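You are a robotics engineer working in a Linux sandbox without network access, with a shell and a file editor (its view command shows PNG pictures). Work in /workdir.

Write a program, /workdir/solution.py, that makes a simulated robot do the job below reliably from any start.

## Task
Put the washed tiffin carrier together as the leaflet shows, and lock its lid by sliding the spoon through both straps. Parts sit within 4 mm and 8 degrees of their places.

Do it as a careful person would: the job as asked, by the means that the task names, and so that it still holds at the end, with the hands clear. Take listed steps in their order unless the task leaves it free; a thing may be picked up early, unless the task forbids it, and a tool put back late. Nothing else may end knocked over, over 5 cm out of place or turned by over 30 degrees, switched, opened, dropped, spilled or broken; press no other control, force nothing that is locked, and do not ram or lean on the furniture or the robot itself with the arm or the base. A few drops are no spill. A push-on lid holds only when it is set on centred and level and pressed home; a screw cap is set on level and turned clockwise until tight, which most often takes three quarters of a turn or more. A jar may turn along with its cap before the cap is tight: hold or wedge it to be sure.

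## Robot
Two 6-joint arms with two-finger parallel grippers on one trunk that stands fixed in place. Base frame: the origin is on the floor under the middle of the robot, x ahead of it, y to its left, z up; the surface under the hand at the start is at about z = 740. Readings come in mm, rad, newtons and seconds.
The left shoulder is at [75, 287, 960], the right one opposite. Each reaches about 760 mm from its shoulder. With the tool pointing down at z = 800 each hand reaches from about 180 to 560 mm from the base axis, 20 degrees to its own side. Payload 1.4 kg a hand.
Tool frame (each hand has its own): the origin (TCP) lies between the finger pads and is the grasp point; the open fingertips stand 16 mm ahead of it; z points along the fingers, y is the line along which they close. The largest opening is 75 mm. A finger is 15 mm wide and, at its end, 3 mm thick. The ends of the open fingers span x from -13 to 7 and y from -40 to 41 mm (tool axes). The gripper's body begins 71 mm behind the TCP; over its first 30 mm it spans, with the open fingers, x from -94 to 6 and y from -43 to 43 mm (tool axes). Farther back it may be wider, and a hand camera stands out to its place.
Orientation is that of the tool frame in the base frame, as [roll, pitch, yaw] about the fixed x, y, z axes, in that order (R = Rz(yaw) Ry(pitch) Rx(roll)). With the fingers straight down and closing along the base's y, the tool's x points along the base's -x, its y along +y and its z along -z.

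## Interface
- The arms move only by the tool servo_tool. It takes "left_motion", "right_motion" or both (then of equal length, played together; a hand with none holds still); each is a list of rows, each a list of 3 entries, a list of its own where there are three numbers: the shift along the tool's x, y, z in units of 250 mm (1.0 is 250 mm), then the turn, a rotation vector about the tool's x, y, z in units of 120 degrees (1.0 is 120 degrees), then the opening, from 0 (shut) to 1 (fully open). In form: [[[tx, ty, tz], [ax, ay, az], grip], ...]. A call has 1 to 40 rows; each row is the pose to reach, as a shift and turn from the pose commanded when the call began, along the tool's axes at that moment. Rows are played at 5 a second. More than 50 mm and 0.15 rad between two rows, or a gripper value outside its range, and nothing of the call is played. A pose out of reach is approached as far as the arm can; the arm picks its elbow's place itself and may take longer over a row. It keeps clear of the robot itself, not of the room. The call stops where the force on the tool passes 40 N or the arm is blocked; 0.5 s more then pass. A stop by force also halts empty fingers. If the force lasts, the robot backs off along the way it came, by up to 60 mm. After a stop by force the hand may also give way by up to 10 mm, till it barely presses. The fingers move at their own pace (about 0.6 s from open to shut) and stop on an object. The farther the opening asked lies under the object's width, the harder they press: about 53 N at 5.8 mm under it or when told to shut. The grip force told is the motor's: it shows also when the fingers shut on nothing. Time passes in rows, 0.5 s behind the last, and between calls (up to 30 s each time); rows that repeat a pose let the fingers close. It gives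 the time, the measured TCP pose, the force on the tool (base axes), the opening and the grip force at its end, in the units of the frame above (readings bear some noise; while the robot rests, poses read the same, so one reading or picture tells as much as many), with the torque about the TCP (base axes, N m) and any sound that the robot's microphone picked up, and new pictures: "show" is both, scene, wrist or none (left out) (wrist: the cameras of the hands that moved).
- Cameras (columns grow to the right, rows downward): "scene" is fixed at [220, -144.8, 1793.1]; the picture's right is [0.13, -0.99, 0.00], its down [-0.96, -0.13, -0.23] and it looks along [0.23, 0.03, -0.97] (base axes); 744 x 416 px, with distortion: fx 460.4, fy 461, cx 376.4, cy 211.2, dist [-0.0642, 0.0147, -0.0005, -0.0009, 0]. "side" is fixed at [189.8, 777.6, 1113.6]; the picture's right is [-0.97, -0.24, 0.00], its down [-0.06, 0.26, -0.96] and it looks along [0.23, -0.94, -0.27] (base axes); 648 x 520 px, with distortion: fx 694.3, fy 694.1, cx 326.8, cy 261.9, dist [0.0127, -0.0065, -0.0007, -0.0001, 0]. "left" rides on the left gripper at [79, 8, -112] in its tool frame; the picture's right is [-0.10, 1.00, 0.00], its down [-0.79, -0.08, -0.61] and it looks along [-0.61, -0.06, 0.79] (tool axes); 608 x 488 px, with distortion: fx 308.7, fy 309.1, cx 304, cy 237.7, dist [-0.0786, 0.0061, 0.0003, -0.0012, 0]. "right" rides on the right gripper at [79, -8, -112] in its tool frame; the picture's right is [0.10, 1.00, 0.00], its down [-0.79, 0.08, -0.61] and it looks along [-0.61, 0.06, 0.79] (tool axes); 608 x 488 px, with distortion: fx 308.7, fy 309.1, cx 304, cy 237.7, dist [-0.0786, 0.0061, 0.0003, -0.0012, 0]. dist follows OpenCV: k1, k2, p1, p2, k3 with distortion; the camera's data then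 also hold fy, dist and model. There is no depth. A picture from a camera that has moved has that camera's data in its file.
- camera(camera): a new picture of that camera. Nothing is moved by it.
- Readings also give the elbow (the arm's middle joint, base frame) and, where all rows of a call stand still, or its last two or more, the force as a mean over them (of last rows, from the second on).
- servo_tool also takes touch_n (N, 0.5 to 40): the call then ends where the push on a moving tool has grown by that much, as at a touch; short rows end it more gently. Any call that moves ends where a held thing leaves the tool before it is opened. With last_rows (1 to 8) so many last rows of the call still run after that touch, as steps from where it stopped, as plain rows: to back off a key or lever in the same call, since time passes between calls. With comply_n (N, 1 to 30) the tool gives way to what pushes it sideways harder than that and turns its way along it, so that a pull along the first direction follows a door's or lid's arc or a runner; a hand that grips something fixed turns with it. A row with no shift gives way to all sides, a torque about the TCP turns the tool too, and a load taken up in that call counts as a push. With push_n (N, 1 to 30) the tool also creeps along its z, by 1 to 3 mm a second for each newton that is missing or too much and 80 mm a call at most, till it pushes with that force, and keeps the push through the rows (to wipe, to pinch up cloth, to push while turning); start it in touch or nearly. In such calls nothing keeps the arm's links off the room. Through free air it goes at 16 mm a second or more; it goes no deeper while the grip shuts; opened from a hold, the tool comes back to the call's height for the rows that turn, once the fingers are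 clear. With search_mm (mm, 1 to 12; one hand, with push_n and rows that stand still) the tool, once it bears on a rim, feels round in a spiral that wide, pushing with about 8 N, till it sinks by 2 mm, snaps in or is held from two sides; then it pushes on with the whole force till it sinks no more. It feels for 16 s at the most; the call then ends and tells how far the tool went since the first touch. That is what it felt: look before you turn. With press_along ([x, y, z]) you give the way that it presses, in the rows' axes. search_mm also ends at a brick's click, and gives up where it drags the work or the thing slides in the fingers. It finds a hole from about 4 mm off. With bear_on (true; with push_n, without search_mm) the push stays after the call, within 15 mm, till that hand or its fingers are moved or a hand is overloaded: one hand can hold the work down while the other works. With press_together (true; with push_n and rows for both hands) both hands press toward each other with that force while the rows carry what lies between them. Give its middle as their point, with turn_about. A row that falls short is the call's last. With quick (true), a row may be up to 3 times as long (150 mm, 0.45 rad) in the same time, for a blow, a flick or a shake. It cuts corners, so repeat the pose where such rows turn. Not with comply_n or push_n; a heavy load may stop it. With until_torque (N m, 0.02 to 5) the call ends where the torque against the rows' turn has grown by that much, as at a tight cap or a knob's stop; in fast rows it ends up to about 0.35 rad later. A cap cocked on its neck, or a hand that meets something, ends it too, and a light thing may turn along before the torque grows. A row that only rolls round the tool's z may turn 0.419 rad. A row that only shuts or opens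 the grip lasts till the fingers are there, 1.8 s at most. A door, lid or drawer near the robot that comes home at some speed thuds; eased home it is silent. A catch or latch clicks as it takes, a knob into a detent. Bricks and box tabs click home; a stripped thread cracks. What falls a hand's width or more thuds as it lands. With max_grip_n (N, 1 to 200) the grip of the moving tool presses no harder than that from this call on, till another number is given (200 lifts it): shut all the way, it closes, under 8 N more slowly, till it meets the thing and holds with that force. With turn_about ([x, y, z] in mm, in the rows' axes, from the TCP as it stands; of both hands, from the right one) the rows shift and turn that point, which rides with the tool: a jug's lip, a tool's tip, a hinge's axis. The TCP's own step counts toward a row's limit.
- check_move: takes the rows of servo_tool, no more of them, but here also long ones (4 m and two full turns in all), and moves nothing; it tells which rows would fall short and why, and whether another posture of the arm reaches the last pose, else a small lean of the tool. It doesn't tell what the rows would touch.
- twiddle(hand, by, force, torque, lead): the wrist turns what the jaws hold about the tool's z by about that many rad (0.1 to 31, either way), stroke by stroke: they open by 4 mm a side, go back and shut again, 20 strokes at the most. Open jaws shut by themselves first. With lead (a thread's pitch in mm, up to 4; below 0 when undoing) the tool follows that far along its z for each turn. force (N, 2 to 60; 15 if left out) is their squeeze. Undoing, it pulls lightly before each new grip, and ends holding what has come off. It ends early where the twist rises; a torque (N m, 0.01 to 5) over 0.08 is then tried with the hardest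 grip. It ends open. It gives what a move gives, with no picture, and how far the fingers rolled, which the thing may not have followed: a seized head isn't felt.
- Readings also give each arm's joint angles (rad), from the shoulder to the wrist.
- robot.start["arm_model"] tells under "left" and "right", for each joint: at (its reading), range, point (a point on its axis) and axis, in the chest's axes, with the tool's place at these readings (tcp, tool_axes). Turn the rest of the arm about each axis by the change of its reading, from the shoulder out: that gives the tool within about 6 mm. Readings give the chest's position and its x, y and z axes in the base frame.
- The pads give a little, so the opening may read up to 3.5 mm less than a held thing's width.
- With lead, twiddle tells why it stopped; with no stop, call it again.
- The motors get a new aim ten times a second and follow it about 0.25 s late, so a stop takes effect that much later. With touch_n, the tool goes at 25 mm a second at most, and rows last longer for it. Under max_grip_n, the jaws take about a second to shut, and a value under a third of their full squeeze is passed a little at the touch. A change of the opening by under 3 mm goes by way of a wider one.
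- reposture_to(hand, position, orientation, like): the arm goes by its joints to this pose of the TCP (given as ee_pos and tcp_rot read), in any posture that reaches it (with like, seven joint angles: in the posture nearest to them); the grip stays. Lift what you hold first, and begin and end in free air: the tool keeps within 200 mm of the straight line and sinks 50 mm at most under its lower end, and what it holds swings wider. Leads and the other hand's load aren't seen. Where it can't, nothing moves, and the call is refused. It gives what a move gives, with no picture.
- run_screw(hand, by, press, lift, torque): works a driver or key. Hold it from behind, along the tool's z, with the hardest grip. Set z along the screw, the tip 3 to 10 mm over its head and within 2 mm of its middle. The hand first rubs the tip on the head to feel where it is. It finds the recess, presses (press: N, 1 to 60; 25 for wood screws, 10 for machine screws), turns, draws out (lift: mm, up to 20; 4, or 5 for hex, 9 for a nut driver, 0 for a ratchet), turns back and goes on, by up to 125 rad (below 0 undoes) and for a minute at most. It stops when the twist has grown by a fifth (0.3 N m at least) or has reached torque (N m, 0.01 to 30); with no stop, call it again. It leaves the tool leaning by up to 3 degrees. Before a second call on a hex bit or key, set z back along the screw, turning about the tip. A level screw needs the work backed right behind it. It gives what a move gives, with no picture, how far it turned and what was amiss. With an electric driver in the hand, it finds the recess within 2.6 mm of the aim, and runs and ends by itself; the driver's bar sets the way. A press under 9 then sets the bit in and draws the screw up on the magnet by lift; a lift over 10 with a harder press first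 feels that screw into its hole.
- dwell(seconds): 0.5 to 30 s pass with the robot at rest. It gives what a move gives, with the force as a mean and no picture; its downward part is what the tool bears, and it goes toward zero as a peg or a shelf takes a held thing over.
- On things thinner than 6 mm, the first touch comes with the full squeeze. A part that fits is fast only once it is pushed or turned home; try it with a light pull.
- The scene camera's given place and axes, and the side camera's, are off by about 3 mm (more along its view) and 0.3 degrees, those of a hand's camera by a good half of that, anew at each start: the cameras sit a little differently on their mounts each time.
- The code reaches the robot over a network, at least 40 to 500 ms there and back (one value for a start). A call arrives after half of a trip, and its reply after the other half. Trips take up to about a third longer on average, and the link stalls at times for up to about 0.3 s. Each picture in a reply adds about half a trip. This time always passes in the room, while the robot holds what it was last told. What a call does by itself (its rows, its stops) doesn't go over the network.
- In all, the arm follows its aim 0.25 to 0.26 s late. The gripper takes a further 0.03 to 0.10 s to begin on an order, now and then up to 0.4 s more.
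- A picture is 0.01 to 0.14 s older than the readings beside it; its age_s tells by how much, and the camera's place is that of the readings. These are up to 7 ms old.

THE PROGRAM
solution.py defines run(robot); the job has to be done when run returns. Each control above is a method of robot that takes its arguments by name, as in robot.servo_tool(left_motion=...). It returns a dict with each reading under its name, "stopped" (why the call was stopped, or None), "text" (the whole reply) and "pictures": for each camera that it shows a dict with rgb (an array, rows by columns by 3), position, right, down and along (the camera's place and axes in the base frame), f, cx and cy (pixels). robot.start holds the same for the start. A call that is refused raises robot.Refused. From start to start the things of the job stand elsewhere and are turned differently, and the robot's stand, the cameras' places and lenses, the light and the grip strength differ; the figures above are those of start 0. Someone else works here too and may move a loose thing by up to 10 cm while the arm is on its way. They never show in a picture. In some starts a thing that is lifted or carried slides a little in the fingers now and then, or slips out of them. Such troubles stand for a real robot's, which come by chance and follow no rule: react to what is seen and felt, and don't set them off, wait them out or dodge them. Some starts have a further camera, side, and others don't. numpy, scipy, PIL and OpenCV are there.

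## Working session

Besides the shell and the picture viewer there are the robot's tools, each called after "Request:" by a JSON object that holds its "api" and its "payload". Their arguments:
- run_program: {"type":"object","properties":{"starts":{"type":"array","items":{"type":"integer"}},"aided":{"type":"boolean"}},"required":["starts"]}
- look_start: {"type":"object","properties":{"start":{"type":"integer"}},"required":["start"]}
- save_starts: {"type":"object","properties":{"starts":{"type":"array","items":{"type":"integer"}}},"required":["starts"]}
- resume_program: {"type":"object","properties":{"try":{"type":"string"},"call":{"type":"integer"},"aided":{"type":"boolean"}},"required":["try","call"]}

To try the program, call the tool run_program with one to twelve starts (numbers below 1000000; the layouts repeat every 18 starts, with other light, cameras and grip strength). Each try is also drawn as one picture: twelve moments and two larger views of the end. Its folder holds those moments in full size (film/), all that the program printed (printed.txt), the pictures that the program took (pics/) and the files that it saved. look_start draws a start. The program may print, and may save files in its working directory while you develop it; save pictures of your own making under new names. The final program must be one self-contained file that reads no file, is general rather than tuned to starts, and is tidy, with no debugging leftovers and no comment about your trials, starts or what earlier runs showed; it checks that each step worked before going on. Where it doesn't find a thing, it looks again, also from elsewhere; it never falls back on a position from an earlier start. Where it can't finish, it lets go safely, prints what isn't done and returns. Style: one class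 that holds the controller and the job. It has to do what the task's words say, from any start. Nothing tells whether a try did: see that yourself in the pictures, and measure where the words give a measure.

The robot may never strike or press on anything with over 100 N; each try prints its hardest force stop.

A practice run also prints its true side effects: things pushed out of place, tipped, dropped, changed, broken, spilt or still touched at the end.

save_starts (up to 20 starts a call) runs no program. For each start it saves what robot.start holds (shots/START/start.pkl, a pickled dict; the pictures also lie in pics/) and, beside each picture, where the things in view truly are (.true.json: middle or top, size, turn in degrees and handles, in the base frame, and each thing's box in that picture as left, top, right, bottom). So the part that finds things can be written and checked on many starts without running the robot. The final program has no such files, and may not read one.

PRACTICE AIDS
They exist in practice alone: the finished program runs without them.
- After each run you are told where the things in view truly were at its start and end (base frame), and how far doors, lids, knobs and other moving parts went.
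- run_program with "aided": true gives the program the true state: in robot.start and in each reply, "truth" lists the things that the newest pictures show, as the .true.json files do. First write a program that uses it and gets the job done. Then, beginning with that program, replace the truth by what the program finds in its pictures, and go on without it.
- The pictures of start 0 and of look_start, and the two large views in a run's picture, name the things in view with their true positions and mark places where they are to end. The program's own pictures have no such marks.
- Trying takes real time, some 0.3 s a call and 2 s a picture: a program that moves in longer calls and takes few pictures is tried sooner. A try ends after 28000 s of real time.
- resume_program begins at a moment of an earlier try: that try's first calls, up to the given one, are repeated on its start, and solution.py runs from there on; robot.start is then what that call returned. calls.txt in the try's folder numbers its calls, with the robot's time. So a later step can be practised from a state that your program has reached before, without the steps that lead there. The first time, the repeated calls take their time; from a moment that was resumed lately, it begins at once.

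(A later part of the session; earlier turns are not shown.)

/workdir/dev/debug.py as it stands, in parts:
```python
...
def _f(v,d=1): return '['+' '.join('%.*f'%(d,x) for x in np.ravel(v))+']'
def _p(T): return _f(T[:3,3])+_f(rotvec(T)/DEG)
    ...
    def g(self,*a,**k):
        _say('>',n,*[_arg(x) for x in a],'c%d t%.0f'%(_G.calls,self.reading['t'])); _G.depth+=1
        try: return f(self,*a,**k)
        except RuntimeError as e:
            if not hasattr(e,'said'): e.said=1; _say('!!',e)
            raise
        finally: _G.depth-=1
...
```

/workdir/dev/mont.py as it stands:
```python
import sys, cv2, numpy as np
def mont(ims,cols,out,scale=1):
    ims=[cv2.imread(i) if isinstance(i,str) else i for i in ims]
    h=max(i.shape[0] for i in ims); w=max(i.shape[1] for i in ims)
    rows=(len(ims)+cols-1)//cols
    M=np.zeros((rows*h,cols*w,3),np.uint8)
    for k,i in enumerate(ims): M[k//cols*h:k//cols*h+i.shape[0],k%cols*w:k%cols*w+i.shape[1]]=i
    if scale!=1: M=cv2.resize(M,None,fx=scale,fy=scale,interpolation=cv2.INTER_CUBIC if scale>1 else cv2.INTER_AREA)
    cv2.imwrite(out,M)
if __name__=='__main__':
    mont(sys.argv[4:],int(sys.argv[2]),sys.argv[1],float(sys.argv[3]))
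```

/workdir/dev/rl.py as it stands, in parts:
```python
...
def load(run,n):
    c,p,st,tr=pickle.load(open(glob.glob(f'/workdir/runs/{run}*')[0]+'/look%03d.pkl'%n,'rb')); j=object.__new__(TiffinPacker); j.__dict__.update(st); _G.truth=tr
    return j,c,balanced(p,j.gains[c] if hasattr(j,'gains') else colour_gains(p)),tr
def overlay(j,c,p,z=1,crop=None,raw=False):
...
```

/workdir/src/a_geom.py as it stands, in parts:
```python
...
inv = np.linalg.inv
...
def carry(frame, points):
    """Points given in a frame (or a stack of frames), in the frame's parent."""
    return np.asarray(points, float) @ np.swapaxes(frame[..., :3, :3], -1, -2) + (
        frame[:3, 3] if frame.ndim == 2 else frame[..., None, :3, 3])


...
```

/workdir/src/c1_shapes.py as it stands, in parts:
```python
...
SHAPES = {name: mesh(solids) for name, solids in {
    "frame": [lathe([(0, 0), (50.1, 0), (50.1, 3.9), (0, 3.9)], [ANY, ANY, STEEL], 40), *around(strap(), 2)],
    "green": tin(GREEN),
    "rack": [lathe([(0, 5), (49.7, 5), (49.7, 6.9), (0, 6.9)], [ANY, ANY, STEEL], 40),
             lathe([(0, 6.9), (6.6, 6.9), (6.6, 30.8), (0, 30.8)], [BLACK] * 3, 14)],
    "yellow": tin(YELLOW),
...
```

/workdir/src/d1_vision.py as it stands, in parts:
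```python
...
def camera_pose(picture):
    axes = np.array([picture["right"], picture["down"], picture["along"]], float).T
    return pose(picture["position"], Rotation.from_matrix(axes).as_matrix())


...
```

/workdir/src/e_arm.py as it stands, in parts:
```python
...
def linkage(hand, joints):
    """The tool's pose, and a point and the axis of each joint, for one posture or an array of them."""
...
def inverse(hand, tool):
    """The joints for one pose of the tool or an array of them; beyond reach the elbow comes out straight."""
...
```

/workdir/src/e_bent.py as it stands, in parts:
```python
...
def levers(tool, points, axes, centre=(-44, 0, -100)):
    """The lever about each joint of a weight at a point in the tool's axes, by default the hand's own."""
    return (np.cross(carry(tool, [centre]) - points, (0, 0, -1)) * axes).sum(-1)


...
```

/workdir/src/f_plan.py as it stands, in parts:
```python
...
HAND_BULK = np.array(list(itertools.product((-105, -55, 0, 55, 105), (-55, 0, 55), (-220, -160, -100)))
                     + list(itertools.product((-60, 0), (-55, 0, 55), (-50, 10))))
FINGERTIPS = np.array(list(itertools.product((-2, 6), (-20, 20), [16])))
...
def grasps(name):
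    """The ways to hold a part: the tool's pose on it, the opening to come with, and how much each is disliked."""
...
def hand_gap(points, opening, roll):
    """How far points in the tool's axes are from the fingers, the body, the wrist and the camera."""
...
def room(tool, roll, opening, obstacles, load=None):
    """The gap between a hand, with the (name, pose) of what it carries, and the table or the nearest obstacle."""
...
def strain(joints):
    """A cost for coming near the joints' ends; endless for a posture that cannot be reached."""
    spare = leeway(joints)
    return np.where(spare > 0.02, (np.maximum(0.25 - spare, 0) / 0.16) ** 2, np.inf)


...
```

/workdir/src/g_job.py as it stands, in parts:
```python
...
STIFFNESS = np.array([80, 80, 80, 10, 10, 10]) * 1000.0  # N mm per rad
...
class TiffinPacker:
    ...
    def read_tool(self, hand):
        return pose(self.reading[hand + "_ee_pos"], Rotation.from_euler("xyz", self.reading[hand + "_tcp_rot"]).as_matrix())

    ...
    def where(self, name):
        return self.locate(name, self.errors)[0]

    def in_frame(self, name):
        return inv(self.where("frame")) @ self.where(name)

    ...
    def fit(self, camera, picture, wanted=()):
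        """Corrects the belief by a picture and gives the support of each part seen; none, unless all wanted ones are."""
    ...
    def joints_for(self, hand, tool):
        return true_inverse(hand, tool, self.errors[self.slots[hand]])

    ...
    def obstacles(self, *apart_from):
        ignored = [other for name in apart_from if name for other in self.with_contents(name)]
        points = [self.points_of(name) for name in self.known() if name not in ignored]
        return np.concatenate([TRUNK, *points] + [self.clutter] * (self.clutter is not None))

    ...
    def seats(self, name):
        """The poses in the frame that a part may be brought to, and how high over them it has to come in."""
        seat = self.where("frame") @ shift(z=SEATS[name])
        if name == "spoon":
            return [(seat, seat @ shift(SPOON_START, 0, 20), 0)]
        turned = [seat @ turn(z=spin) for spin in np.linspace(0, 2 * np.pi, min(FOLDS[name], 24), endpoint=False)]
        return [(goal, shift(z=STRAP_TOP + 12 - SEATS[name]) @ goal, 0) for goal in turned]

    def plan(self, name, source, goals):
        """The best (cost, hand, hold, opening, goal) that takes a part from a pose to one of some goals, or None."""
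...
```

```bash
cd /workdir && sed -n 48,60p runs/017_start10/log.txt | cut -c1-150; echo; sed -n 184,226p runs/017_start13/log.txt | cut -c1-160; echo;  sed -n 183,215p runs/017_start8/log.txt | cut -c1-150; cat > /tmp/v.py <<'EOF'
exec(open('/workdir/dev/rl.py').read())
ims=[]
for r,n in (('017_start8',49),('017_start8',88),('017_start13',54),('017_start11',44),('017_start11',76),('017_start8',34)):
    j,c,p,tr=load(r,n); j.fit(c,p); ims.append(overlay(j,c,p).astype(np.uint8))
mont(ims,3,'/workdir/v/a.png',0.9)
EOF
python3 /tmp/v.py
```

```text
   fit#12 left OK fra:125/76/74
 > station_frame c42 t107
 > pick green  c42 t107
  plan green ('1.6', 'left', '[-8 -53 41]', 'tilt 48', '[424 -21 744]') 0.2s
  REACH t: 119.5 left_ee_pos: [343.0, -222.8, 900.6] left_tcp_rot: [-3.086, 0.738, 2.773] left_force: [0.9, -0.6, 1.7] left_torque: [0.01, 0.07, 0.03]
  fit#13 left OK gre:61/69/50
  REACH t: 121.7 left_ee_pos: [349.9, -201.5, 849.9] left_tcp_rot: [3.108, 0.674, 2.747] left_force: [3.6, -6.1, -0.8] left_torque: [0.0, 0.05, 0.02] 
  fit#14 left OK gre:80/74/78
  REACH t: 124.7 left_ee_pos: [352.6, -190.9, 835.8] left_tcp_rot: [3.096, 0.645, 2.764] left_force: [2.8, -6.2, -0.3] left_torque: [0.02, 0.02, 0.03]
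  REACH t: 125.6 left_ee_pos: [352.1, -189.9, 832.2] left_tcp_rot: [3.098, 0.648, 2.765] left_force: [3.0, -5.1, -0.1] left_torque: [0.02, 0.05, 0.03]
  settle [-43.6 64.3 -37.5][-7.8 9.3 -3.1] x3 [-103.2 75.8 -104.1][-3.7 2.6 -6.4]
  !! the fingers do not get round the green
> recover c50 t130

 grip left 24 -> 23.8 0.1
 fit#45 left OK yel:98/76/73
    yellow rel [-0.6 -0.5 0.7][-0.0 -0.4 0.5] frame [455.7 -41.1 740.1] TRUE [-1.0 -1.0 1.0] yaw 0 tilt 0
> install divider c170 t366
 > pick divider  c170 t366
  plan divider ('3.9', 'right', '[25 0 26]', 'tilt 48', '[456 -41 793]') 0.1s
  fit#46 right OK div:38/79/0
  fit#47 right OK div:58/82/0
  settle [4.8 -2.0 1.4][0.5 0.4 -0.5] x3 [-6.8 2.9 -3.2][0.4 -0.5 0.3]
  !! the fingers do not get round the divider
> recover c179 t388
 grip right 20 -> 20.5 0.1
 grip right 20 -> 20.5 0.0
 fit#48 scene OK fra:204/80/81 div:50/80/0 red:126/83/89 cup:56/86/0 lid:83/87/89 spo:58/88/88
> install divider c184 t399
 > pick divider  c184 t399
  plan divider ('3.8', 'right', '[25 0 26]', 'tilt 48', '[456 -41 793]') 0.1s
  fit#49 right OK div:40/83/0
  fit#50 right OK div:57/82/0
  settle [-3.4 0.7 -0.0][-0.3 -0.3 0.4] x1 [1.0 -0.9 0.1][-0.2 0.7 0.2]
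  grip right 0 -> 2.0 58.4
  fit#51 right OK div:30/80/0
     divider hold [24.7 1.3 23.4] lean 2.5 tilt 2
 plan divider ('1.0', 'right', '[25 1 23]', 'tilt 48', '[456 -41 793]') 0.0s
 > lower right divider c193 t415
  fit#52 right OK fra:58/82/80 div:30/82/0
     divider hold [-13.6 20.8 23.1] lean 0.7 rel [-3.5 3.6 126.8][0.3 0.6 -0.2] frame [456.3 -41.0 740.0] TRUE [-3.7 4.0 126.4] yaw 0 tilt 1
  settle [-0.8 2.1 3.7][0.2 0.2 -0.2]
  settle [-0.1 1.3 0.7][0.4 -0.2 -0.2]
  fit#53 right OK fra:107/78/81 div:29/82/0
     divider hold [-13.5 20.9 23.3] lean 0.3 rel [0.6 1.5 49.6][-0.1 -0.3 0.1] frame [455.8 -40.5 740.0] TRUE [0.3 2.0 49.4] yaw 0 tilt 0
  settle [0.1 1.5 1.1][-0.0 -0.2 0.1] x4 [0.0 0.6 -1.9][-0.3 -0.1 0.0]
  settle [-1.2 1.9 0.1][0.2 0.1 -0.1] x2 [-0.3 0.2 3.3][0.5 0.0 -0.2]
  fit#54 right FAIL fra:128/71/84
  fit#54 right FAIL fra:128/72/84
  fit#54 right FAIL fra:128/72/84
  !! lost sight of the divider or the frame
> recover c207 t441
 grip right 0 -> 2.0 57.7
 fit#55 right FAIL 
 fit#55 right FAIL 
 fit#55 right FAIL 
 fit#56 scene OK fra:208/81/79 red:126/83/89 cup:56/84/0 lid:83/88/89 spo:58/88/88

> install yellow c165 t324
 > pick yellow  c165 t324
  plan yellow ('0.0', 'left', '[5 54 41]', 'tilt 24', '[427 -26 786]') 0.0s
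  fit#47 left OK yel:113/76/83
  fit#48 left OK yel:111/76/81 lid?73/37/51
  settle [-1.5 -1.3 -2.7][0.3 -0.2 -0.1] x3 [1.7 -0.9 1.4][-0.1 -0.5 -0.1]
  grip left 0 -> 0.0 42.4
  fit#49 left FAIL yel?103/30/22 lid?82/43/43
  fit#49 left FAIL yel?82/31/24 lid?82/43/44
  fit#49 left FAIL yel?82/31/28 lid?82/43/44
  !! lost sight of the yellow
> recover c177 t351
 grip left 0 -> 0.0 41.9
 grip left 24 -> 24.1 0.3
 fit#50 scene OK fra:150/77/83 yel:130/81/85 div:28/88/0 red:123/80/89 cup:59/85/0 lid:84/88/85 spo:57/86/88
> install yellow c182 t367
 > pick yellow  c182 t367
  plan yellow ('0.0', 'left', '[5 54 41]', 'tilt 24', '[427 -25 786]') 0.0s
  fit#51 left FAIL yel?110/20/10
  fit#51 left OK yel:96/78/80
  plan yellow ('0.0', 'left', '[5 54 41]', 'tilt 24', '[427 -25 786]') 0.0s
  fit#52 left OK yel:116/78/82 lid?61/34/23
  fit#53 left OK yel:122/80/85 lid?72/43/47
  settle [-1.1 1.5 -2.0][-0.4 -0.0 0.3] x3 [-0.5 -0.4 0.7][0.2 0.0 -0.3]
  grip left 0 -> 3.7 55.1
  fit#54 left OK yel:102/78/85
     yellow hold [4.8 50.0 40.6] lean 0.7 tilt 1
 plan yellow ('0.2', 'left', '[5 50 41]', 'tilt 24', '[427 -25 786]') 0.0s
 > lower left yellow c195 t393
  fit#55 left OK fra:75/81/86 yel:103/76/81
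     yellow hold [-4.8 -50.0 40.7] lean 0.7 rel [1.9 -0.7 134.1][0.3 0.7 -0.3] frame [427.1 -25.3 740.1] TRUE [1.8 -1.3 134.0] yaw -1 tilt 1
  settle [1.9 0.5 -0.5][-0.1 -0.1 -0.0]
  > thread left yellow c198 t402
```

View /workdir/v/a.png

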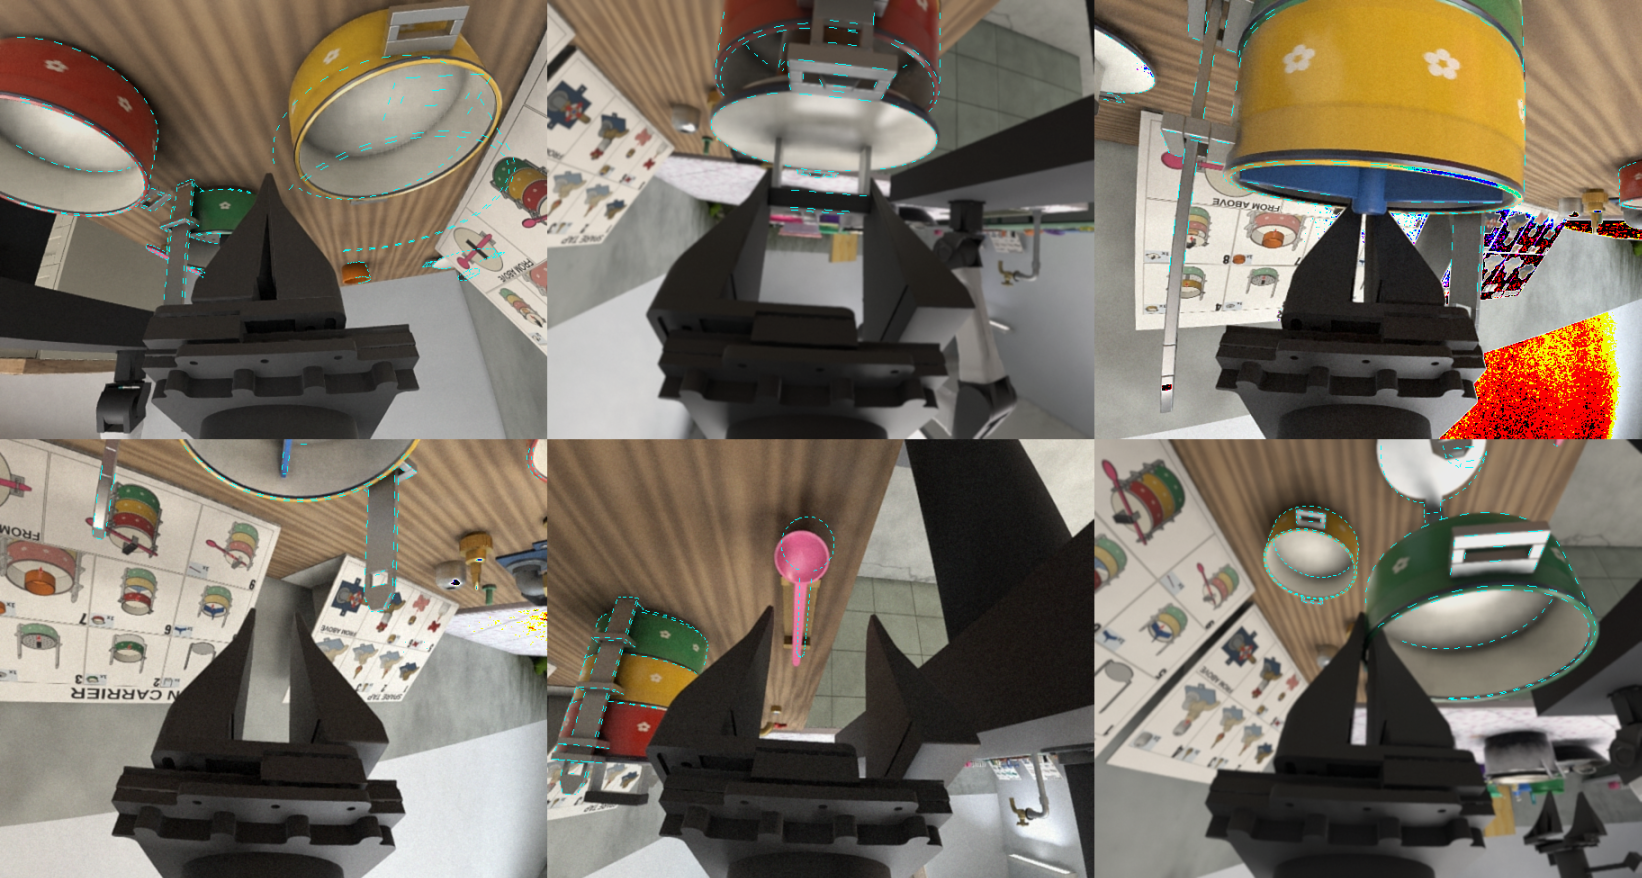

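```bash
cd /workdir && sed -i 's/im=cv2.resize(p\[.rgb.\]\[:,:,::-1\]/im=cv2.resize(p["rgb"][:,:,::-1].clip(0,255).astype(np.uint8)/' dev/rl.py; sed -n 414,470p runs/017_start13/log.txt | sed 's/^ *//; s/spoon hold//; s/frame/F/' | cut -c1-150; echo; sed -n 62,100p runs/017_start8/log.txt | sed 's/^ *//; s/green hold//; s/frame/F/'| cut -c1-150; grep -a "servo" runs/017_start10/calls.txt | awk 'length>40' | head -2 | cut -c1-250
```

```text
> pick spoon  c374 t751
plan spoon ('5.2', 'right', '[109 -0 15]', 'tilt 21', '[463 -41 880]') 0.1s
fit#103 right OK spo:58/56/40
fit#104 right FAIL spo?61/51/32
fit#104 right OK spo:61/78/74
settle [1.4 -1.6 0.3][-0.2 0.0 0.3] x1 [-0.0 -0.2 0.6][-0.7 -0.4 0.3]
grip right 0 -> 30.8 58.0
fit#105 right OK spo:62/83/80
 [109.5 -1.6 15.2] lean 0.2 rel [-135.0 -143.7 -88.0][-0.1 0.1 2.9] F [461.8 -40.0 739.7] TRUE [-135.4 -141.1 -88.5] yaw 3 tilt 1
plan spoon ('0.0', 'right', '[109 -2 15]', 'tilt 18', '[462 -40 880]') 0.0s
> slide right spoon c383 t765
fit#106 right OK spo:61/72/76
 [110.0 -1.4 15.2] lean 0.6 rel [164.4 4.2 20.0][0.7 0.1 0.6] F [460.1 -43.1 739.7] TRUE [167.1 2.7 19.5] yaw 0 tilt 0
fit#107 left OK fra:139/75/75 spo:50/77/71
 [109.6 -1.1 15.7] lean 1.9 rel [165.7 2.5 19.5][2.0 0.2 -0.3] F [459.5 -42.3 739.7] TRUE [167.1 2.7 19.5] yaw 0 tilt 0
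settle [-0.6 -1.0 1.4][-0.0 0.1 0.0] x1 [-0.6 -0.7 -1.0][-0.3 -0.1 -0.2]
fit#108 right OK spo:51/76/74
 [109.7 -1.1 15.2] lean 0.9 rel [158.0 -0.7 1.2][-0.8 -0.0 -0.5] F [458.3 -42.2 739.7] TRUE [160.0 -0.2 1.5] yaw 0 tilt 2
fit#109 left OK fra:139/72/71 spo:60/80/75
 [108.9 -1.0 13.0] lean 0.6 rel [158.9 0.3 2.5][0.2 -0.5 0.3] F [460.1 -42.1 739.7] TRUE [160.0 -0.2 1.5] yaw 0 tilt 2
settle [0.2 2.9 1.1][0.6 -0.0 0.0] x2 [0.6 0.3 0.4][-0.1 -0.2 -0.1]
put [-0.6 0.3 -0.0][0.1 -0.1 -0.4] F [2.6, -1.2, -0.4]
fit#110 right OK spo:49/74/72
 [108.5 -1.1 13.9] lean 0.5 rel [135.7 0.8 0.3][-0.3 -0.2 0.0] F [460.1 -43.8 739.7] TRUE [138.0 0.6 0.5] yaw -1 tilt 2
fit#111 left OK fra:140/55/56 spo:53/78/68
 [107.8 -1.1 11.5] lean 0.5 rel [137.3 2.1 3.4][0.5 -0.1 1.1] F [462.1 -42.7 739.9] TRUE [138.0 0.6 0.5] yaw -1 tilt 2
settle [0.5 -0.7 1.7][-0.5 0.2 -0.1] x2 [0.2 -0.6 0.2][-0.2 -0.2 0.0]
fit#112 right OK spo:40/76/74
 [107.4 -1.2 13.1] lean 0.7 rel [33.7 1.6 1.2][-0.7 0.2 -1.1] F [459.3 -40.9 739.8] TRUE [33.0 1.8 0.5] yaw -2 tilt 3
fit#113 left OK fra:129/50/55 spo:42/70/72
 [108.0 -1.2 10.3] lean 0.4 rel [33.1 1.5 4.4][-0.3 0.2 -0.5] F [461.1 -41.6 739.9] TRUE [33.0 1.8 0.5] yaw -2 tilt 3
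settle [-0.3 1.1 2.0][0.4 0.0 0.1] x2 [0.0 0.9 -0.0][0.2 -0.4 -0.2]
put [7.4 -2.0 0.9][-0.9 -0.7 -0.6] F [-3.6, -4.7, 1.3]
fit#114 right OK spo:34/75/76
 [106.0 -1.2 12.1] lean 1.4 rel [22.6 -0.6 0.7][-1.3 -0.5 -0.9] F [458.9 -38.9 739.9] TRUE [20.0 0.0 1.5] yaw -2 tilt 4
fit#115 left FAIL fra?131/46/49 spo:38/64/63
fit#115 left OK fra:132/53/52 spo:33/67/71
 [105.0 -1.5 8.8] lean 4.2 rel [18.1 -3.6 4.5][-4.0 0.3 -4.1] F [465.8 -44.8 740.5] TRUE [20.0 0.4 1.5] yaw -3 tilt 4
settle [-2.6 -3.0 2.0][-0.2 -0.1 0.4] x2 [-0.9 -1.7 0.7][0.2 -0.5 -0.0]
fit#116 right OK spo:37/72/69
 [103.4 -1.8 10.0] lean 1.2 rel [32.4 -0.9 0.8][0.1 -1.1 3.5] F [462.1 -44.7 740.5] TRUE [29.0 -0.6 0.5] yaw 2 tilt 2
fit#117 left FAIL fra?140/46/47 spo?45/38/37
fit#117 left OK fra:135/51/48 spo:51/71/73
 [109.8 -1.7 8.6] lean 3.3 rel [25.1 -8.0 5.4][3.4 1.1 3.8] F [466.6 -45.5 741.1] TRUE [29.0 -0.6 0.5] yaw 2 tilt 2
settle [0.5 -7.2 1.8][-1.1 -0.5 0.2] x6 [0.8 -4.0 -1.2][-0.8 -0.2 -0.2]
put [7.2 0.3 -2.1][-0.3 -1.0 -0.5] F [-5.6, -3.0, 1.5]
fit#118 right OK spo:24/60/52
 [107.3 -1.2 11.8] lean 2.6 rel [26.0 2.8 -5.6][-0.5 -2.5 -4.1] F [462.9 -40.4 741.1] TRUE [25.5 5.6 1.5] yaw -5 tilt 5
fit#119 left FAIL fra?134/46/54 spo?27/17/18
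fit#119 left OK fra:147/50/50 spo:35/73/73
 [106.9 -1.4 7.0] lean 2.8 rel [19.5 -4.8 8.0][-1.4 2.6 -5.3] F [472.8 -46.4 741.6] TRUE [25.5 5.6 1.5] yaw -5 tilt 5
settle [-5.9 -8.3 3.7][-1.6 0.9 0.6] x6 [-1.4 -2.6 1.4][-0.9 0.3 0.0]
fit#120 right OK spo:38/72/68
 [102.7 -1.6 10.3] lean 1.7 rel [34.1 1.5 0.2][-1.7 -0.1 -1.5] F [467.0 -46.8 741.7] TRUE [30.7 2.3 1.5] yaw -4 tilt 4
fit#121 left FAIL fra?147/42/48 spo:29/72/69
fit#121 left OK fra:154/47/48 spo:33/73/74
 [107.7 -1.6 7.0] lean 2.6 rel [25.2 -3.2 7.1][-1.5 2.3 -4.6] F [473.1 -49.9 742.6] TRUE [30.7 2.3 1.5] yaw -4 tilt 4

settle [-0.1 -0.4 -1.3][-0.0 -0.2 -0.0]
> thread right green c53 t118
settle [-1.4 1.6 0.0][0.3 0.1 0.2] x1 [0.9 -0.9 -0.6][-0.4 -0.3 0.1]
fit#17 right OK fra:38/81/76 gre:98/72/86
 [15.8 50.1 39.7] lean 0.8 rel [1.4 -2.3 125.1][-0.8 -0.5 0.3] F [424.7 -17.8 740.1] TRUE [1.0 -2.0 126.6] yaw 1 tilt 1
settle [-1.0 1.2 0.0][0.0 0.0 -0.1] x2 [-0.4 1.0 0.0][0.2 0.2 0.2]
put [-0.5 0.4 -2.0][-0.0 0.2 -0.1] F [-1.4, -0.8, -1.0]
fit#18 right OK fra:40/77/70 gre:97/69/87
 [15.8 50.2 39.7] lean 0.3 rel [-1.2 0.5 113.3][0.0 0.2 0.0] F [424.7 -17.9 740.0] TRUE [-1.0 1.0 114.6] yaw 1 tilt 1
settle [-0.9 -1.6 0.7][-0.2 0.0 0.0] x1 [-0.1 -1.4 -0.9][-0.2 -0.2 -0.0]
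fit#19 right OK fra:61/66/60 gre:73/75/87
 [15.7 50.3 39.8] lean 0.7 rel [1.0 -1.3 48.8][-0.7 -0.1 0.0] F [424.5 -17.9 740.0] TRUE [1.0 0.0 49.6] yaw 0 tilt 1
settle [0.4 1.1 -0.5][0.4 0.1 -0.0] x3 [0.5 -0.5 -0.2][0.2 0.1 0.4]
settle [-0.2 0.8 2.2][0.4 0.1 0.2]
fit#20 right OK fra:47/57/58 gre:70/70/86
 [15.6 50.3 39.7] lean 0.4 rel [0.6 1.3 14.0][0.4 -0.0 0.1] F [424.3 -17.8 740.0] TRUE [0.0 2.0 14.6] yaw 0 tilt 0
settle [0.2 -0.5 -0.9][-0.0 -0.0 -0.1]
put [-0.6 -0.8 3.2][-0.2 0.2 -0.0] F [0.8, -0.1, 5.5]
grip right 24 -> 23.7 0.0
fit#21 right OK gre:83/65/79
green rel [1.9 -1.3 -0.8][-0.6 -2.5 0.5] F [424.3 -17.4 740.1] TRUE [-1.0 -1.0 0.6] yaw 1 tilt 0
> install green c75 t156
> pick green  c75 t156
plan green ('0.4', 'right', '[15 52 41]', 'tilt 24', '[424 -17 744]') 0.1s
fit#22 right OK gre:96/66/83
green rel [1.7 -1.3 -0.8][-0.6 -2.1 0.5] F [424.5 -17.6 740.0] TRUE [-1.0 -1.0 0.6] yaw 1 tilt 0
fit#23 right OK gre:89/65/79
green rel [2.0 -1.1 -1.0][-0.5 -2.1 0.5] F [424.2 -17.2 740.1] TRUE [-1.0 -1.0 0.6] yaw 1 tilt 0
settle [-0.8 -0.7 -1.1][0.0 -0.0 -0.1]
grip right 0 -> 3.3 54.9
fit#24 right OK fra?48/45/24 gre:102/70/86
 [13.5 50.8 41.3] lean 0.3 rel [2.9 2.8 170.4][0.3 -0.3 3.3] F [424.2 -17.2 740.1] TRUE [0.1 2.0 171.6] yaw 0 tilt 1
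plan green ('0.0', 'right', '[14 51 41]', 'tilt 22', '[424 -17 744]') 0.0s
> lower right green c83 t171
fit#25 right FAIL fra?39/53/27 gre:102/69/85
fit#25 right OK fra:35/80/70 gre:102/69/85
 [13.6 50.9 41.4] lean 0.3 rel [-6.4 2.4 175.1][0.2 0.0 -3.8] F [424.5 -20.7 740.1] TRUE [-5.9 1.4 175.6] yaw -3 tilt 1
settle [0.0 -1.4 -0.6][-0.4 0.0 -0.3]
> thread right green c86 t178
```

```bash
cd /workdir && cat > /tmp/v.py <<'EOF'
exec(open('/workdir/dev/rl.py').read())
ims=[]
for r,n,crop in (('017_start13',107,(60,20,560,300)),('017_start13',111,(60,20,560,300)),('017_start8',21,(180,0,520,190)),('017_start8',23,(180,20,520,210))):
    j,c,p,tr=load(r,n); j.fit(c,p); ims.append(overlay(j,c,p,820/(crop[2]-crop[0]),crop))
mont(ims,2,'/workdir/v/a.png')
EOF
python3 /tmp/v.py
```

```text
(no output)
```

View /workdir/v/a.png

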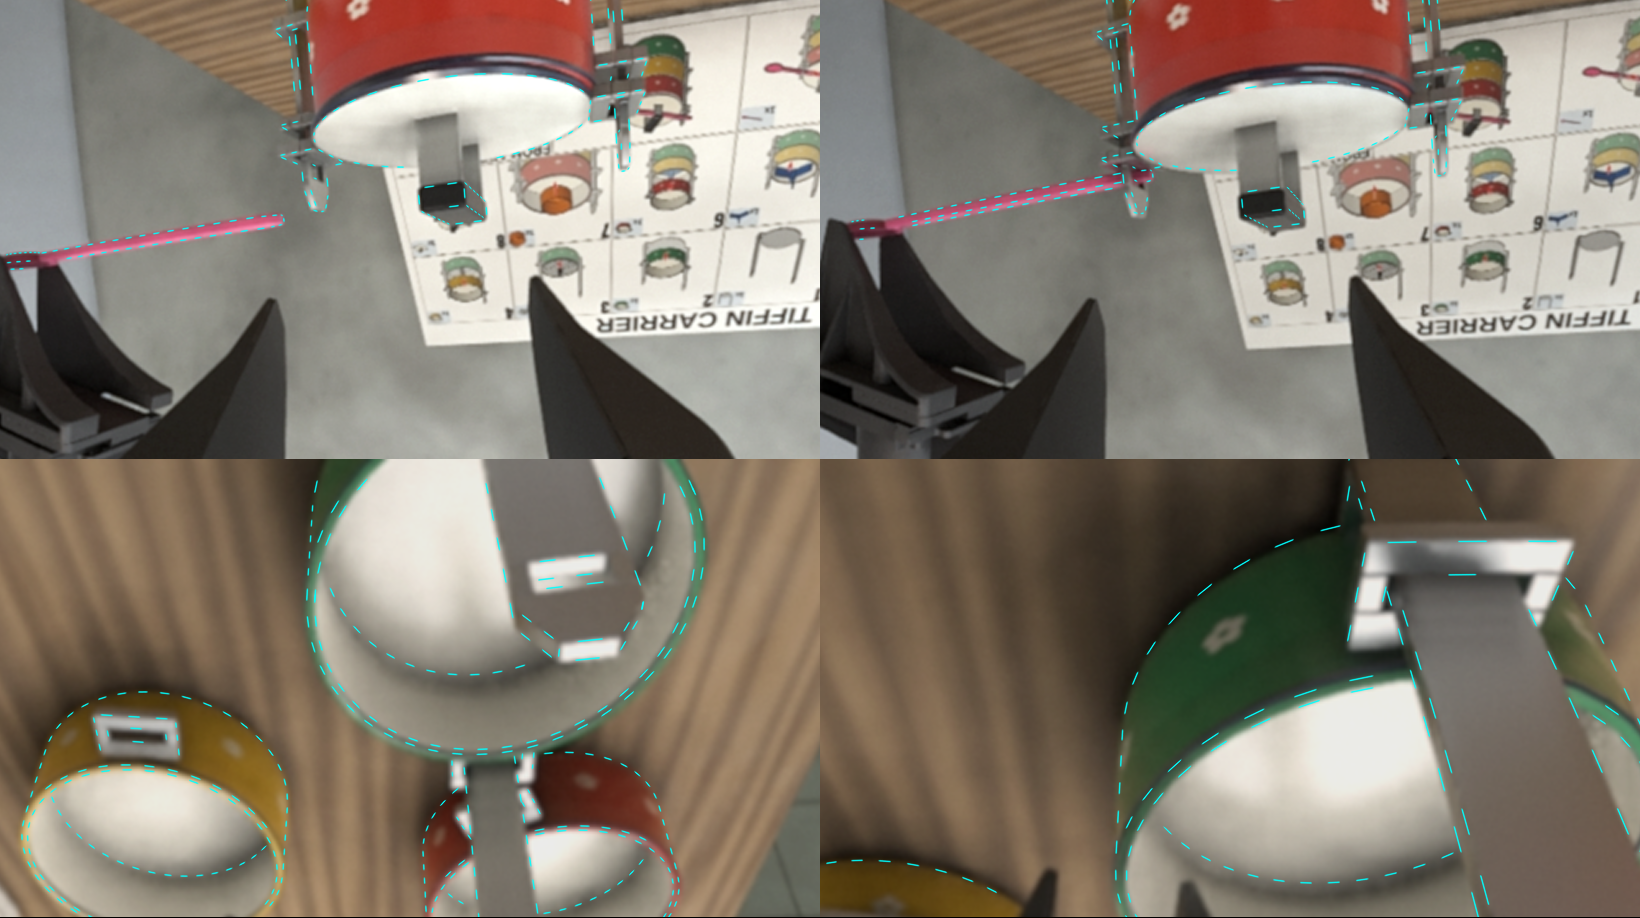

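```bash
cd /workdir && cat > /tmp/v.py <<'EOF'
exec(open('/workdir/dev/rl.py').read())
st,log,_=pickle.load(open('/workdir/runs/005_start0/log.pkl','rb')); print(list(log[0][2].keys()))
for n in (107,109,111,113,115,121):
    j,c,p,tr=load('017_start13',n); print(n,(inverse(c,camera_pose(p)@inv(j.poses[c+' camera']))-inverse(c,j.read_tool(c)))*1000,(inverse(c,j.read_tool(c))-j.joints[c])*1000,(j.commands[c]-j.joints[c])*1000)
D=[]
for n in range(3,100):
    j,c,p,tr=load('017_start13',n)
    if c!='scene': D.append((inverse(c,camera_pose(p)@inv(j.poses[c+' camera']))-inverse(c,j.read_tool(c)))*1000)
print(np.percentile(np.abs(D),[50,90,100],axis=0))
S=pickle.load(open('/workdir/runs/017_start13/sends.pkl','rb'))
j,c,p,tr=load('017_start13',47)
k=[i for i,s in enumerate(S) if np.allclose(s[4],j.joints['right'])][0]
for h,n,l,ld,q0,c0,w,c1,q1,way in S[k-1:k+4]: print(n,_f(w,2),'want',_f((w-q0)*1e3,0),'err',_f((q1-w)*1e3,0),'lead',_f((c1-w)*1e3,0))
EOF
python3 /tmp/v.py
```

```text
['stopped', 'text', 't', 'left_ee_pos', 'left_tcp_rot', 'left_force', 'left_torque', 'left_grip_width', 'left_grasp_force', 'left_joint angles', 'left_elbow', 'right_ee_pos', 'right_tcp_rot', 'right_force', 'right_torque', 'right_grip_width', 'right_grasp_force', 'right_joint angles', 'right_elbow', "right joints allow a turn about the tool's z of", 'chest position', 'chest axes', 'truth', 'pictures']
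107 [ 0.73  1.64  0.48 -1.21  1.45 -0.86] [-1.5   1.5  -1.5   1.12 -1.5  -1.5 ] [ -7.65  16.07  29.19 -28.   -20.57 -15.81]
109 [ 0.65  3.09  0.93 -3.85  0.56 -0.08] [-2.33  1.47 -0.4   3.09 -1.5  -2.6 ] [ -7.65  16.07  29.19 -28.   -20.57 -15.81]
111 [-0.12  1.85  1.53 -2.74 -0.31 -1.02] [-2.73  3.62  1.35  2.2  -1.33 -2.58] [ -7.65  16.07  29.19 -28.   -20.57 -15.81]
113 [ 0.77  2.01  1.45 -3.69  1.88 -0.17] [-4.21  4.76  3.93  1.98 -4.18 -3.73] [ -7.65  16.07  29.19 -28.   -20.57 -15.81]
115 [ 0.42  2.95  0.51 -2.16 -0.08 -0.95] [-3.89  5.46  6.18 -0.39 -2.75 -3.11] [ -7.65  16.07  29.19 -28.   -20.57 -15.81]
121 [ 1.42  2.43  0.52 -2.96  2.62 -0.09] [-5.03  9.47 11.25 -2.32 -6.46 -5.17] [ -7.65  16.07  29.19 -28.   -20.57 -15.81]
[[ 0.71  1.36  2.7   1.84  0.89  0.71]
 [ 2.13  5.12  7.62  4.42  2.03  1.79]
 [ 3.83 13.02 23.39 13.59  3.34  3.9 ]]
4 [1.09 1.28 0.61 0.78 0.71 0.97] want [0 34 87 -117 4 0] err [-1 -13 25 -21 1 5] lead [-6 23 16 -19 23 15]
5 [1.09 1.33 0.65 0.71 0.71 0.98] want [2 57 11 -53 -1 -3] err [2 8 -3 10 1 2] lead [7 28 12 -14 -14 -15]
1 [1.09 1.34 0.63 0.72 0.72 0.97] want [0 0 -12 0 6 -3] err [0 20 -59 2 -5 -0] lead [5 20 -14 -25 23 -16]
1 [1.09 1.36 0.59 0.75 0.72 0.98] want [0 0 15 32 6 5] err [0 0 5 -18 0 -5] lead [5 0 13 10 26 15]
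1 [1.09 1.36 0.59 0.75 0.72 0.98] want [0 0 -5 18 0 6] err [0 0 -24 11 5 2] lead [5 0 -10 15 26 17]
```

```bash
cd /workdir && cat > /tmp/v.py <<'EOF'
exec(open('/workdir/dev/rl.py').read())
import re,collections
o=pickle.load(open(glob.glob('/workdir/runs/010*/log.pkl')[0],'rb'))[1:]
for k,v in collections.Counter(re.sub(r'[-\d.]+','#',r['text'])[:260] for G,r in o).most_common(6): print(v,k)
j,c,p,tr=load('017_start10',12)
j.meets_body=lambda *a:False
pl=j.plan('green',j.where('green'),j.seats('green')); T=j.where('green')@pl[2]; q=j.joints_for(pl[1],T); print(pl[0],pl[1],q,linkage(pl[1],q)[1],carry(T,HAND_BULK)[:,0].min())
o=grasps('green'); ob=j.obstacles('green')
for k in np.argsort(o.costs)[:60:4]:
    T=j.where('green')@o.holds[k]; q=j.joints_for('right',T); print(_f(T[:3,3],0),'%.1f'%o.costs[k],_f(q),'%.1f'%strain(q),'%.0f'%room(T,q[5],24,ob),[ '%.1f'%strain(j.joints_for('right',g[1]@o.holds[k])) for g in j.seats('green')])
EOF
python3 /tmp/v.py
```

```text
975 every row is in reach
111 right hand would fall short: row # (row #: the arm would meet the robot's body; short by # mm and # rad; no clear posture reaches the last pose from here; it does with the tool turned by [#, #, #] rad about the base axes)
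108 right hand would fall short: row # (row #: the arm would meet the robot's body; short by # mm and # rad; no clear posture reaches the last pose from here)
5 right hand would fall short: row # (row #: the arm would meet the robot's body; short by # mm and # rad; another posture of the arm reaches the last pose)
0.3711816761670341 right [ 0.3   0.14  2.64 -0.04  0.36  0.67] [[  60.   -300.    960.  ]
 [  79.1  -294.08  960.  ]
 [ 114.72 -283.05 1221.35]
 [ 251.01 -240.84 1013.4 ]
 [ 278.73 -232.25  945.32]
 [ 278.73 -232.25  945.32]] 110.9337431199769
[276 -351 781] 0.0 [-0.2 0.0 2.7 -0.0 0.0 0.0] 0.3 0 ['inf', 'inf']
[268 -346 781] 0.1 [-0.2 -0.0 2.8 0.0 0.1 0.2] 0.5 0 ['0.5', 'inf']
[318 -251 781] 0.1 [0.2 0.2 2.5 0.1 0.3 0.6] 0.0 30 ['0.0', 'inf']
[286 -354 781] 0.2 [-0.2 0.5 2.1 1.1 -0.0 -3.1] inf 73 ['inf', '0.0']
[320 -252 781] 0.2 [0.2 0.4 2.3 0.8 -0.1 -2.7] inf 46 ['inf', 'inf']
[326 -255 781] 0.3 [0.1 0.6 2.0 1.1 -0.3 -2.7] inf 47 ['inf', '0.0']
[284 -354 781] 0.3 [-0.2 0.1 2.6 0.2 -0.0 -0.1] 0.0 2 ['inf', 'inf']
[297 -355 781] 0.3 [-0.2 0.3 2.4 0.7 0.0 3.0] inf 67 ['inf', '0.0']
[300 -247 781] 0.3 [0.3 0.1 2.8 -0.2 0.2 0.3] 0.5 0 ['0.0', 'inf']
[306 -355 781] 0.4 [-0.2 0.4 2.2 0.9 0.1 2.9] inf 81 ['inf', '0.0']
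[301 -247 781] 0.4 [0.2 0.4 2.2 0.9 -0.1 -3.0] inf 48 ['inf', 'inf']
[299 -247 781] 0.6 [0.2 0.5 2.1 1.1 -0.1 -3.0] inf 48 ['inf', 'inf']
[334 -261 781] 0.6 [0.0 0.6 2.0 1.0 -0.3 -2.6] inf 53 ['inf', '0.0']
[262 -341 781] 0.6 [-0.1 -0.1 2.9 -0.1 0.3 0.5] inf 0 ['0.0', 'inf']
[294 -355 781] 0.6 [-0.2 0.2 2.5 0.2 -0.1 -0.3] 0.0 10 ['inf', '1.8']
```

```bash
cd /workdir && cat > /tmp/v.py <<'EOF'
exec(open('/workdir/dev/rl.py').read())
names=list(SHAPES); R={k:[] for k in range(6)}; fs=sorted(glob.glob('/workdir/runs/01[47]*/sends.pkl')); E=[]
for fi,f in enumerate(fs):
    for h,n,l,ld,q0,c0,w,c1,q1,way in pickle.load(open(f,'rb')):
        if not l or n<4 or w[2]<0.9: continue
        d=way[-1]-way[-3]; lk=linkage(h,w); E.append(q1-w)
        for k in range(1,5):
            if abs(d[k])>0.01:
                x=np.zeros(9+4*len(fs)+1)
                if ld: x[names.index(ld[0])]=levers(*lk,ld[1][:3,3])[k]/STIFFNESS[k]
                x[9+4*fi+2*(h=='left')+(d[k]>0)]=1; x[-1]=levers(*lk)[k]/STIFFNESS[k]
                R[k].append((x,q1[k]-c1[k]))
for k in range(1,5):
    X,y=map(np.array,zip(*R[k])); w=np.ones(len(y))
    for i in range(5):
        b=np.linalg.lstsq(X*w[:,None],y*w,rcond=None)[0]; r=y-X@b; w=1/np.sqrt(1+(r/.005)**2)
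    print(k,len(y),dict(zip([n[:3] for n in names],b[:9].round(1).tolist())),'own %.1f'%b[-1],'res %.1f'%(1e3*np.median(abs(r))),'band',b[9:-1].reshape(-1,2).mean(0)*1e3,b[9:-1].reshape(-1,2).std(0)*1e3)
print(np.percentile(np.abs(E),[50,90],axis=0)*1e3)
EOF
python3 /tmp/v.py; grep -h -A1 "grip .* 0 ->" runs/017*/log.txt | grep -o "> [0-9.]* " | awk '{printf "%d\n",$2+.5}' | sort -n | uniq -c | tr '\n' ' '; grep -h "plan .* ('" runs/017*/log.txt | awk '{print $2,$3}' | tr -d "(',"  | awk '$2>3{printf "%s:%s ",$1,$2}'
```

```text
1 894 {'fra': 3.4, 'gre': 0.7, 'rac': 0.7, 'yel': 1.6, 'div': -0.1, 'red': 2.4, 'cup': 1.6, 'lid': 2.8, 'spo': 0.1} own 0.2 res 4.2 band [ 19.85 -23.86] [4.61 3.19]
2 1049 {'fra': 2.0, 'gre': 0.9, 'rac': 0.5, 'yel': 0.8, 'div': 0.1, 'red': 1.1, 'cup': -0.3, 'lid': 0.3, 'spo': -0.7} own 0.4 res 3.5 band [ 19.66 -17.16] [2.58 1.83]
3 1032 {'fra': 2.8, 'gre': 1.1, 'rac': 0.4, 'yel': 1.0, 'div': 0.2, 'red': 1.1, 'cup': 0.1, 'lid': 0.9, 'spo': 0.5} own 0.2 res 3.2 band [ 16.63 -15.78] [2.58 3.93]
4 190 {'fra': 3.0, 'gre': 1.4, 'rac': 1.9, 'yel': 5.7, 'div': 6.6, 'red': 1.5, 'cup': 0.7, 'lid': 0.7, 'spo': -2.5} own 1.6 res 1.4 band [ 11.68 -13.9 ] [5.38 4.28]
[[ 1.5   4.26  4.27  3.75  1.99  2.01]
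 [ 5.3  13.02 11.51 10.32  6.2   6.88]]
      2 0      13 2      21 3      14 4      13 13       4 17       1 24       1 29       1 30       8 31       6 48       5 49       6 50 divider:4.1 divider:4.5 spoon:5.0 divider:3.9 divider:3.8 divider:4.5 divider:4.2 spoon:5.2 spoon:5.1 spoon:5.4 spoon:5.0 
```

```bash
cd /workdir && grep "plan spoon" runs/017*/log.txt | cut -c6-100; cat > /tmp/v.py <<'EOF'
exec(open('/workdir/dev/rl.py').read())
for run,n in (('017_start13',102),('017_start6',72),('017_start13',len(glob.glob('/workdir/runs/017_start13/look*'))-1)):
    j,c,p,tr=load(run,n); S=j.where('spoon'); o=grasps('spoon'); print(_p(S),_p(j.in_frame('spoon')),j.parents['spoon'])
    for k in np.argsort(o.costs)[:2]:
        T=S@o.holds[k]; q=j.joints_for('right',T); ob=j.obstacles('spoon'); g=hand_gap(carry(inv(T),ob),52,q[5]); G=j.seats('spoon')[0]
        print(k,'%.1f %.1f'%(o.costs[k],strain(q)),g.min(),carry(inv(S),ob[g.argmin()]),carry(T,FINGERTIPS)[:,2].min(),[strain(j.joints_for('right',x@o.holds[k])) for x in G[:2]])
EOF
python3 /tmp/v.py
```

```text
017_start11/log.txt:  plan spoon ('5.0', 'right', '[108 -0 15]', 'tilt 30', '[423 26 880]') 0.0
017_start11/log.txt:  plan spoon ('0.0', 'right', '[106 -0 6]', 'tilt 30', '[423 26 880]') 0.0s
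017_start11/log.txt: plan spoon ('0.0', 'right', '[104 1 7]', 'tilt 30', '[424 25 880]') 0.0s
017_start11/log.txt:  plan spoon ('0.0', 'right', '[106 -0 6]', 'tilt 30', '[424 24 880]') 0.0s
017_start11/log.txt: plan spoon ('0.0', 'right', '[106 0 4]', 'tilt 30', '[424 23 880]') 0.0s
017_start12/log.txt:  plan spoon ('0.0', 'right', '[106 -0 6]', 'tilt 30', '[423 -20 880]') 0.0
017_start12/log.txt: plan spoon ('0.0', 'right', '[107 0 5]', 'tilt 30', '[424 -20 880]') 0.0s
017_start13/log.txt:  plan spoon ('5.2', 'right', '[109 -0 15]', 'tilt 21', '[463 -41 880]') 0.
017_start13/log.txt: plan spoon ('0.0', 'right', '[109 -2 15]', 'tilt 18', '[462 -40 880]') 0.0
017_start13/log.txt:  plan spoon ('5.1', 'right', '[108 -0 6]', 'tilt 18', '[474 -49 886]') 0.0
017_start13/log.txt: plan spoon ('0.1', 'right', '[106 -2 6]', 'tilt 19', '[471 -48 886]') 0.0s
017_start13/log.txt:  plan spoon ('5.4', 'right', '[108 -0 6]', 'tilt 18', '[468 -44 886]') 0.0
017_start13/log.txt: plan spoon ('0.4', 'right', '[108 -2 6]', 'tilt 19', '[467 -44 886]') 0.0s
017_start13/log.txt:  plan spoon None 0.0s
017_start13/log.txt:  plan spoon None 0.0s
017_start13/log.txt:  plan spoon None 0.0s
017_start6/log.txt:  plan spoon ('5.0', 'right', '[108 -0 15]', 'tilt 30', '[414 -36 880]') 0.0
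017_start6/log.txt:  plan spoon ('0.0', 'right', '[106 -0 6]', 'tilt 30', '[414 -36 880]') 0.0s
017_start6/log.txt: plan spoon ('0.0', 'right', '[108 0 5]', 'tilt 30', '[414 -36 880]') 0.0s
017_start7/log.txt:  plan spoon ('0.3', 'right', '[106 -0 6]', 'tilt 30', '[425 -1 880]') 0.0s
017_start7/log.txt: plan spoon ('0.0', 'right', '[107 0 6]', 'tilt 30', '[425 -1 880]') 0.0s
017_start8/log.txt:  plan spoon ('0.2', 'right', '[106 -0 6]', 'tilt 30', '[427 -27 880]') 0.0s
017_start8/log.txt: plan spoon ('0.2', 'right', '[107 -0 4]', 'tilt 30', '[427 -26 880]') 0.0s
017_start9/log.txt:  plan spoon ('0.0', 'right', '[106 -0 6]', 'tilt 30', '[469 -18 880]') 0.0s
017_start9/log.txt: plan spoon ('0.0', 'right', '[106 -1 6]', 'tilt 30', '[469 -17 880]') 0.0s
[315.7 88.8 742.2][-0.0 -0.0 -87.2] [-134.4 -139.1 1.9][0.1 -0.1 1.3] None
12 0.0 0.0 14.618002079656195 [79.05 14.69  2.95] 731.4769751062266 [array(0.), array(0.05)]
17 0.1 0.0 14.392532151103191 [79.05 14.69  2.95] 731.8599529355936 [array(0.), array(0.27)]
[276.6 -133.6 742.4][0.0 0.0 -94.1] [97.1 -137.4 2.3][0.0 0.0 -4.2] None
12 0.0 0.0 13.2808086452731 [ 77.7  -18.08   2.69] 731.4341988967714 [array(0.), array(0.)]
17 0.1 0.0 13.119862536224229 [ 77.7  -18.08   2.69] 731.8214511793173 [array(0.), array(0.)]
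[458.2 -37.0 884.8][-0.1 -0.1 -56.9] [2.8 5.9 139.9][-0.5 -0.0 -6.4] frame
12 0.0 inf 26.04912664231212 [67.13 15.06 -0.97] 874.2792412202364 [array(inf), array(inf)]
17 0.1 inf 26.558134893123295 [67.13 15.06 -0.97] 874.6562814951362 [array(inf), array(inf)]
```

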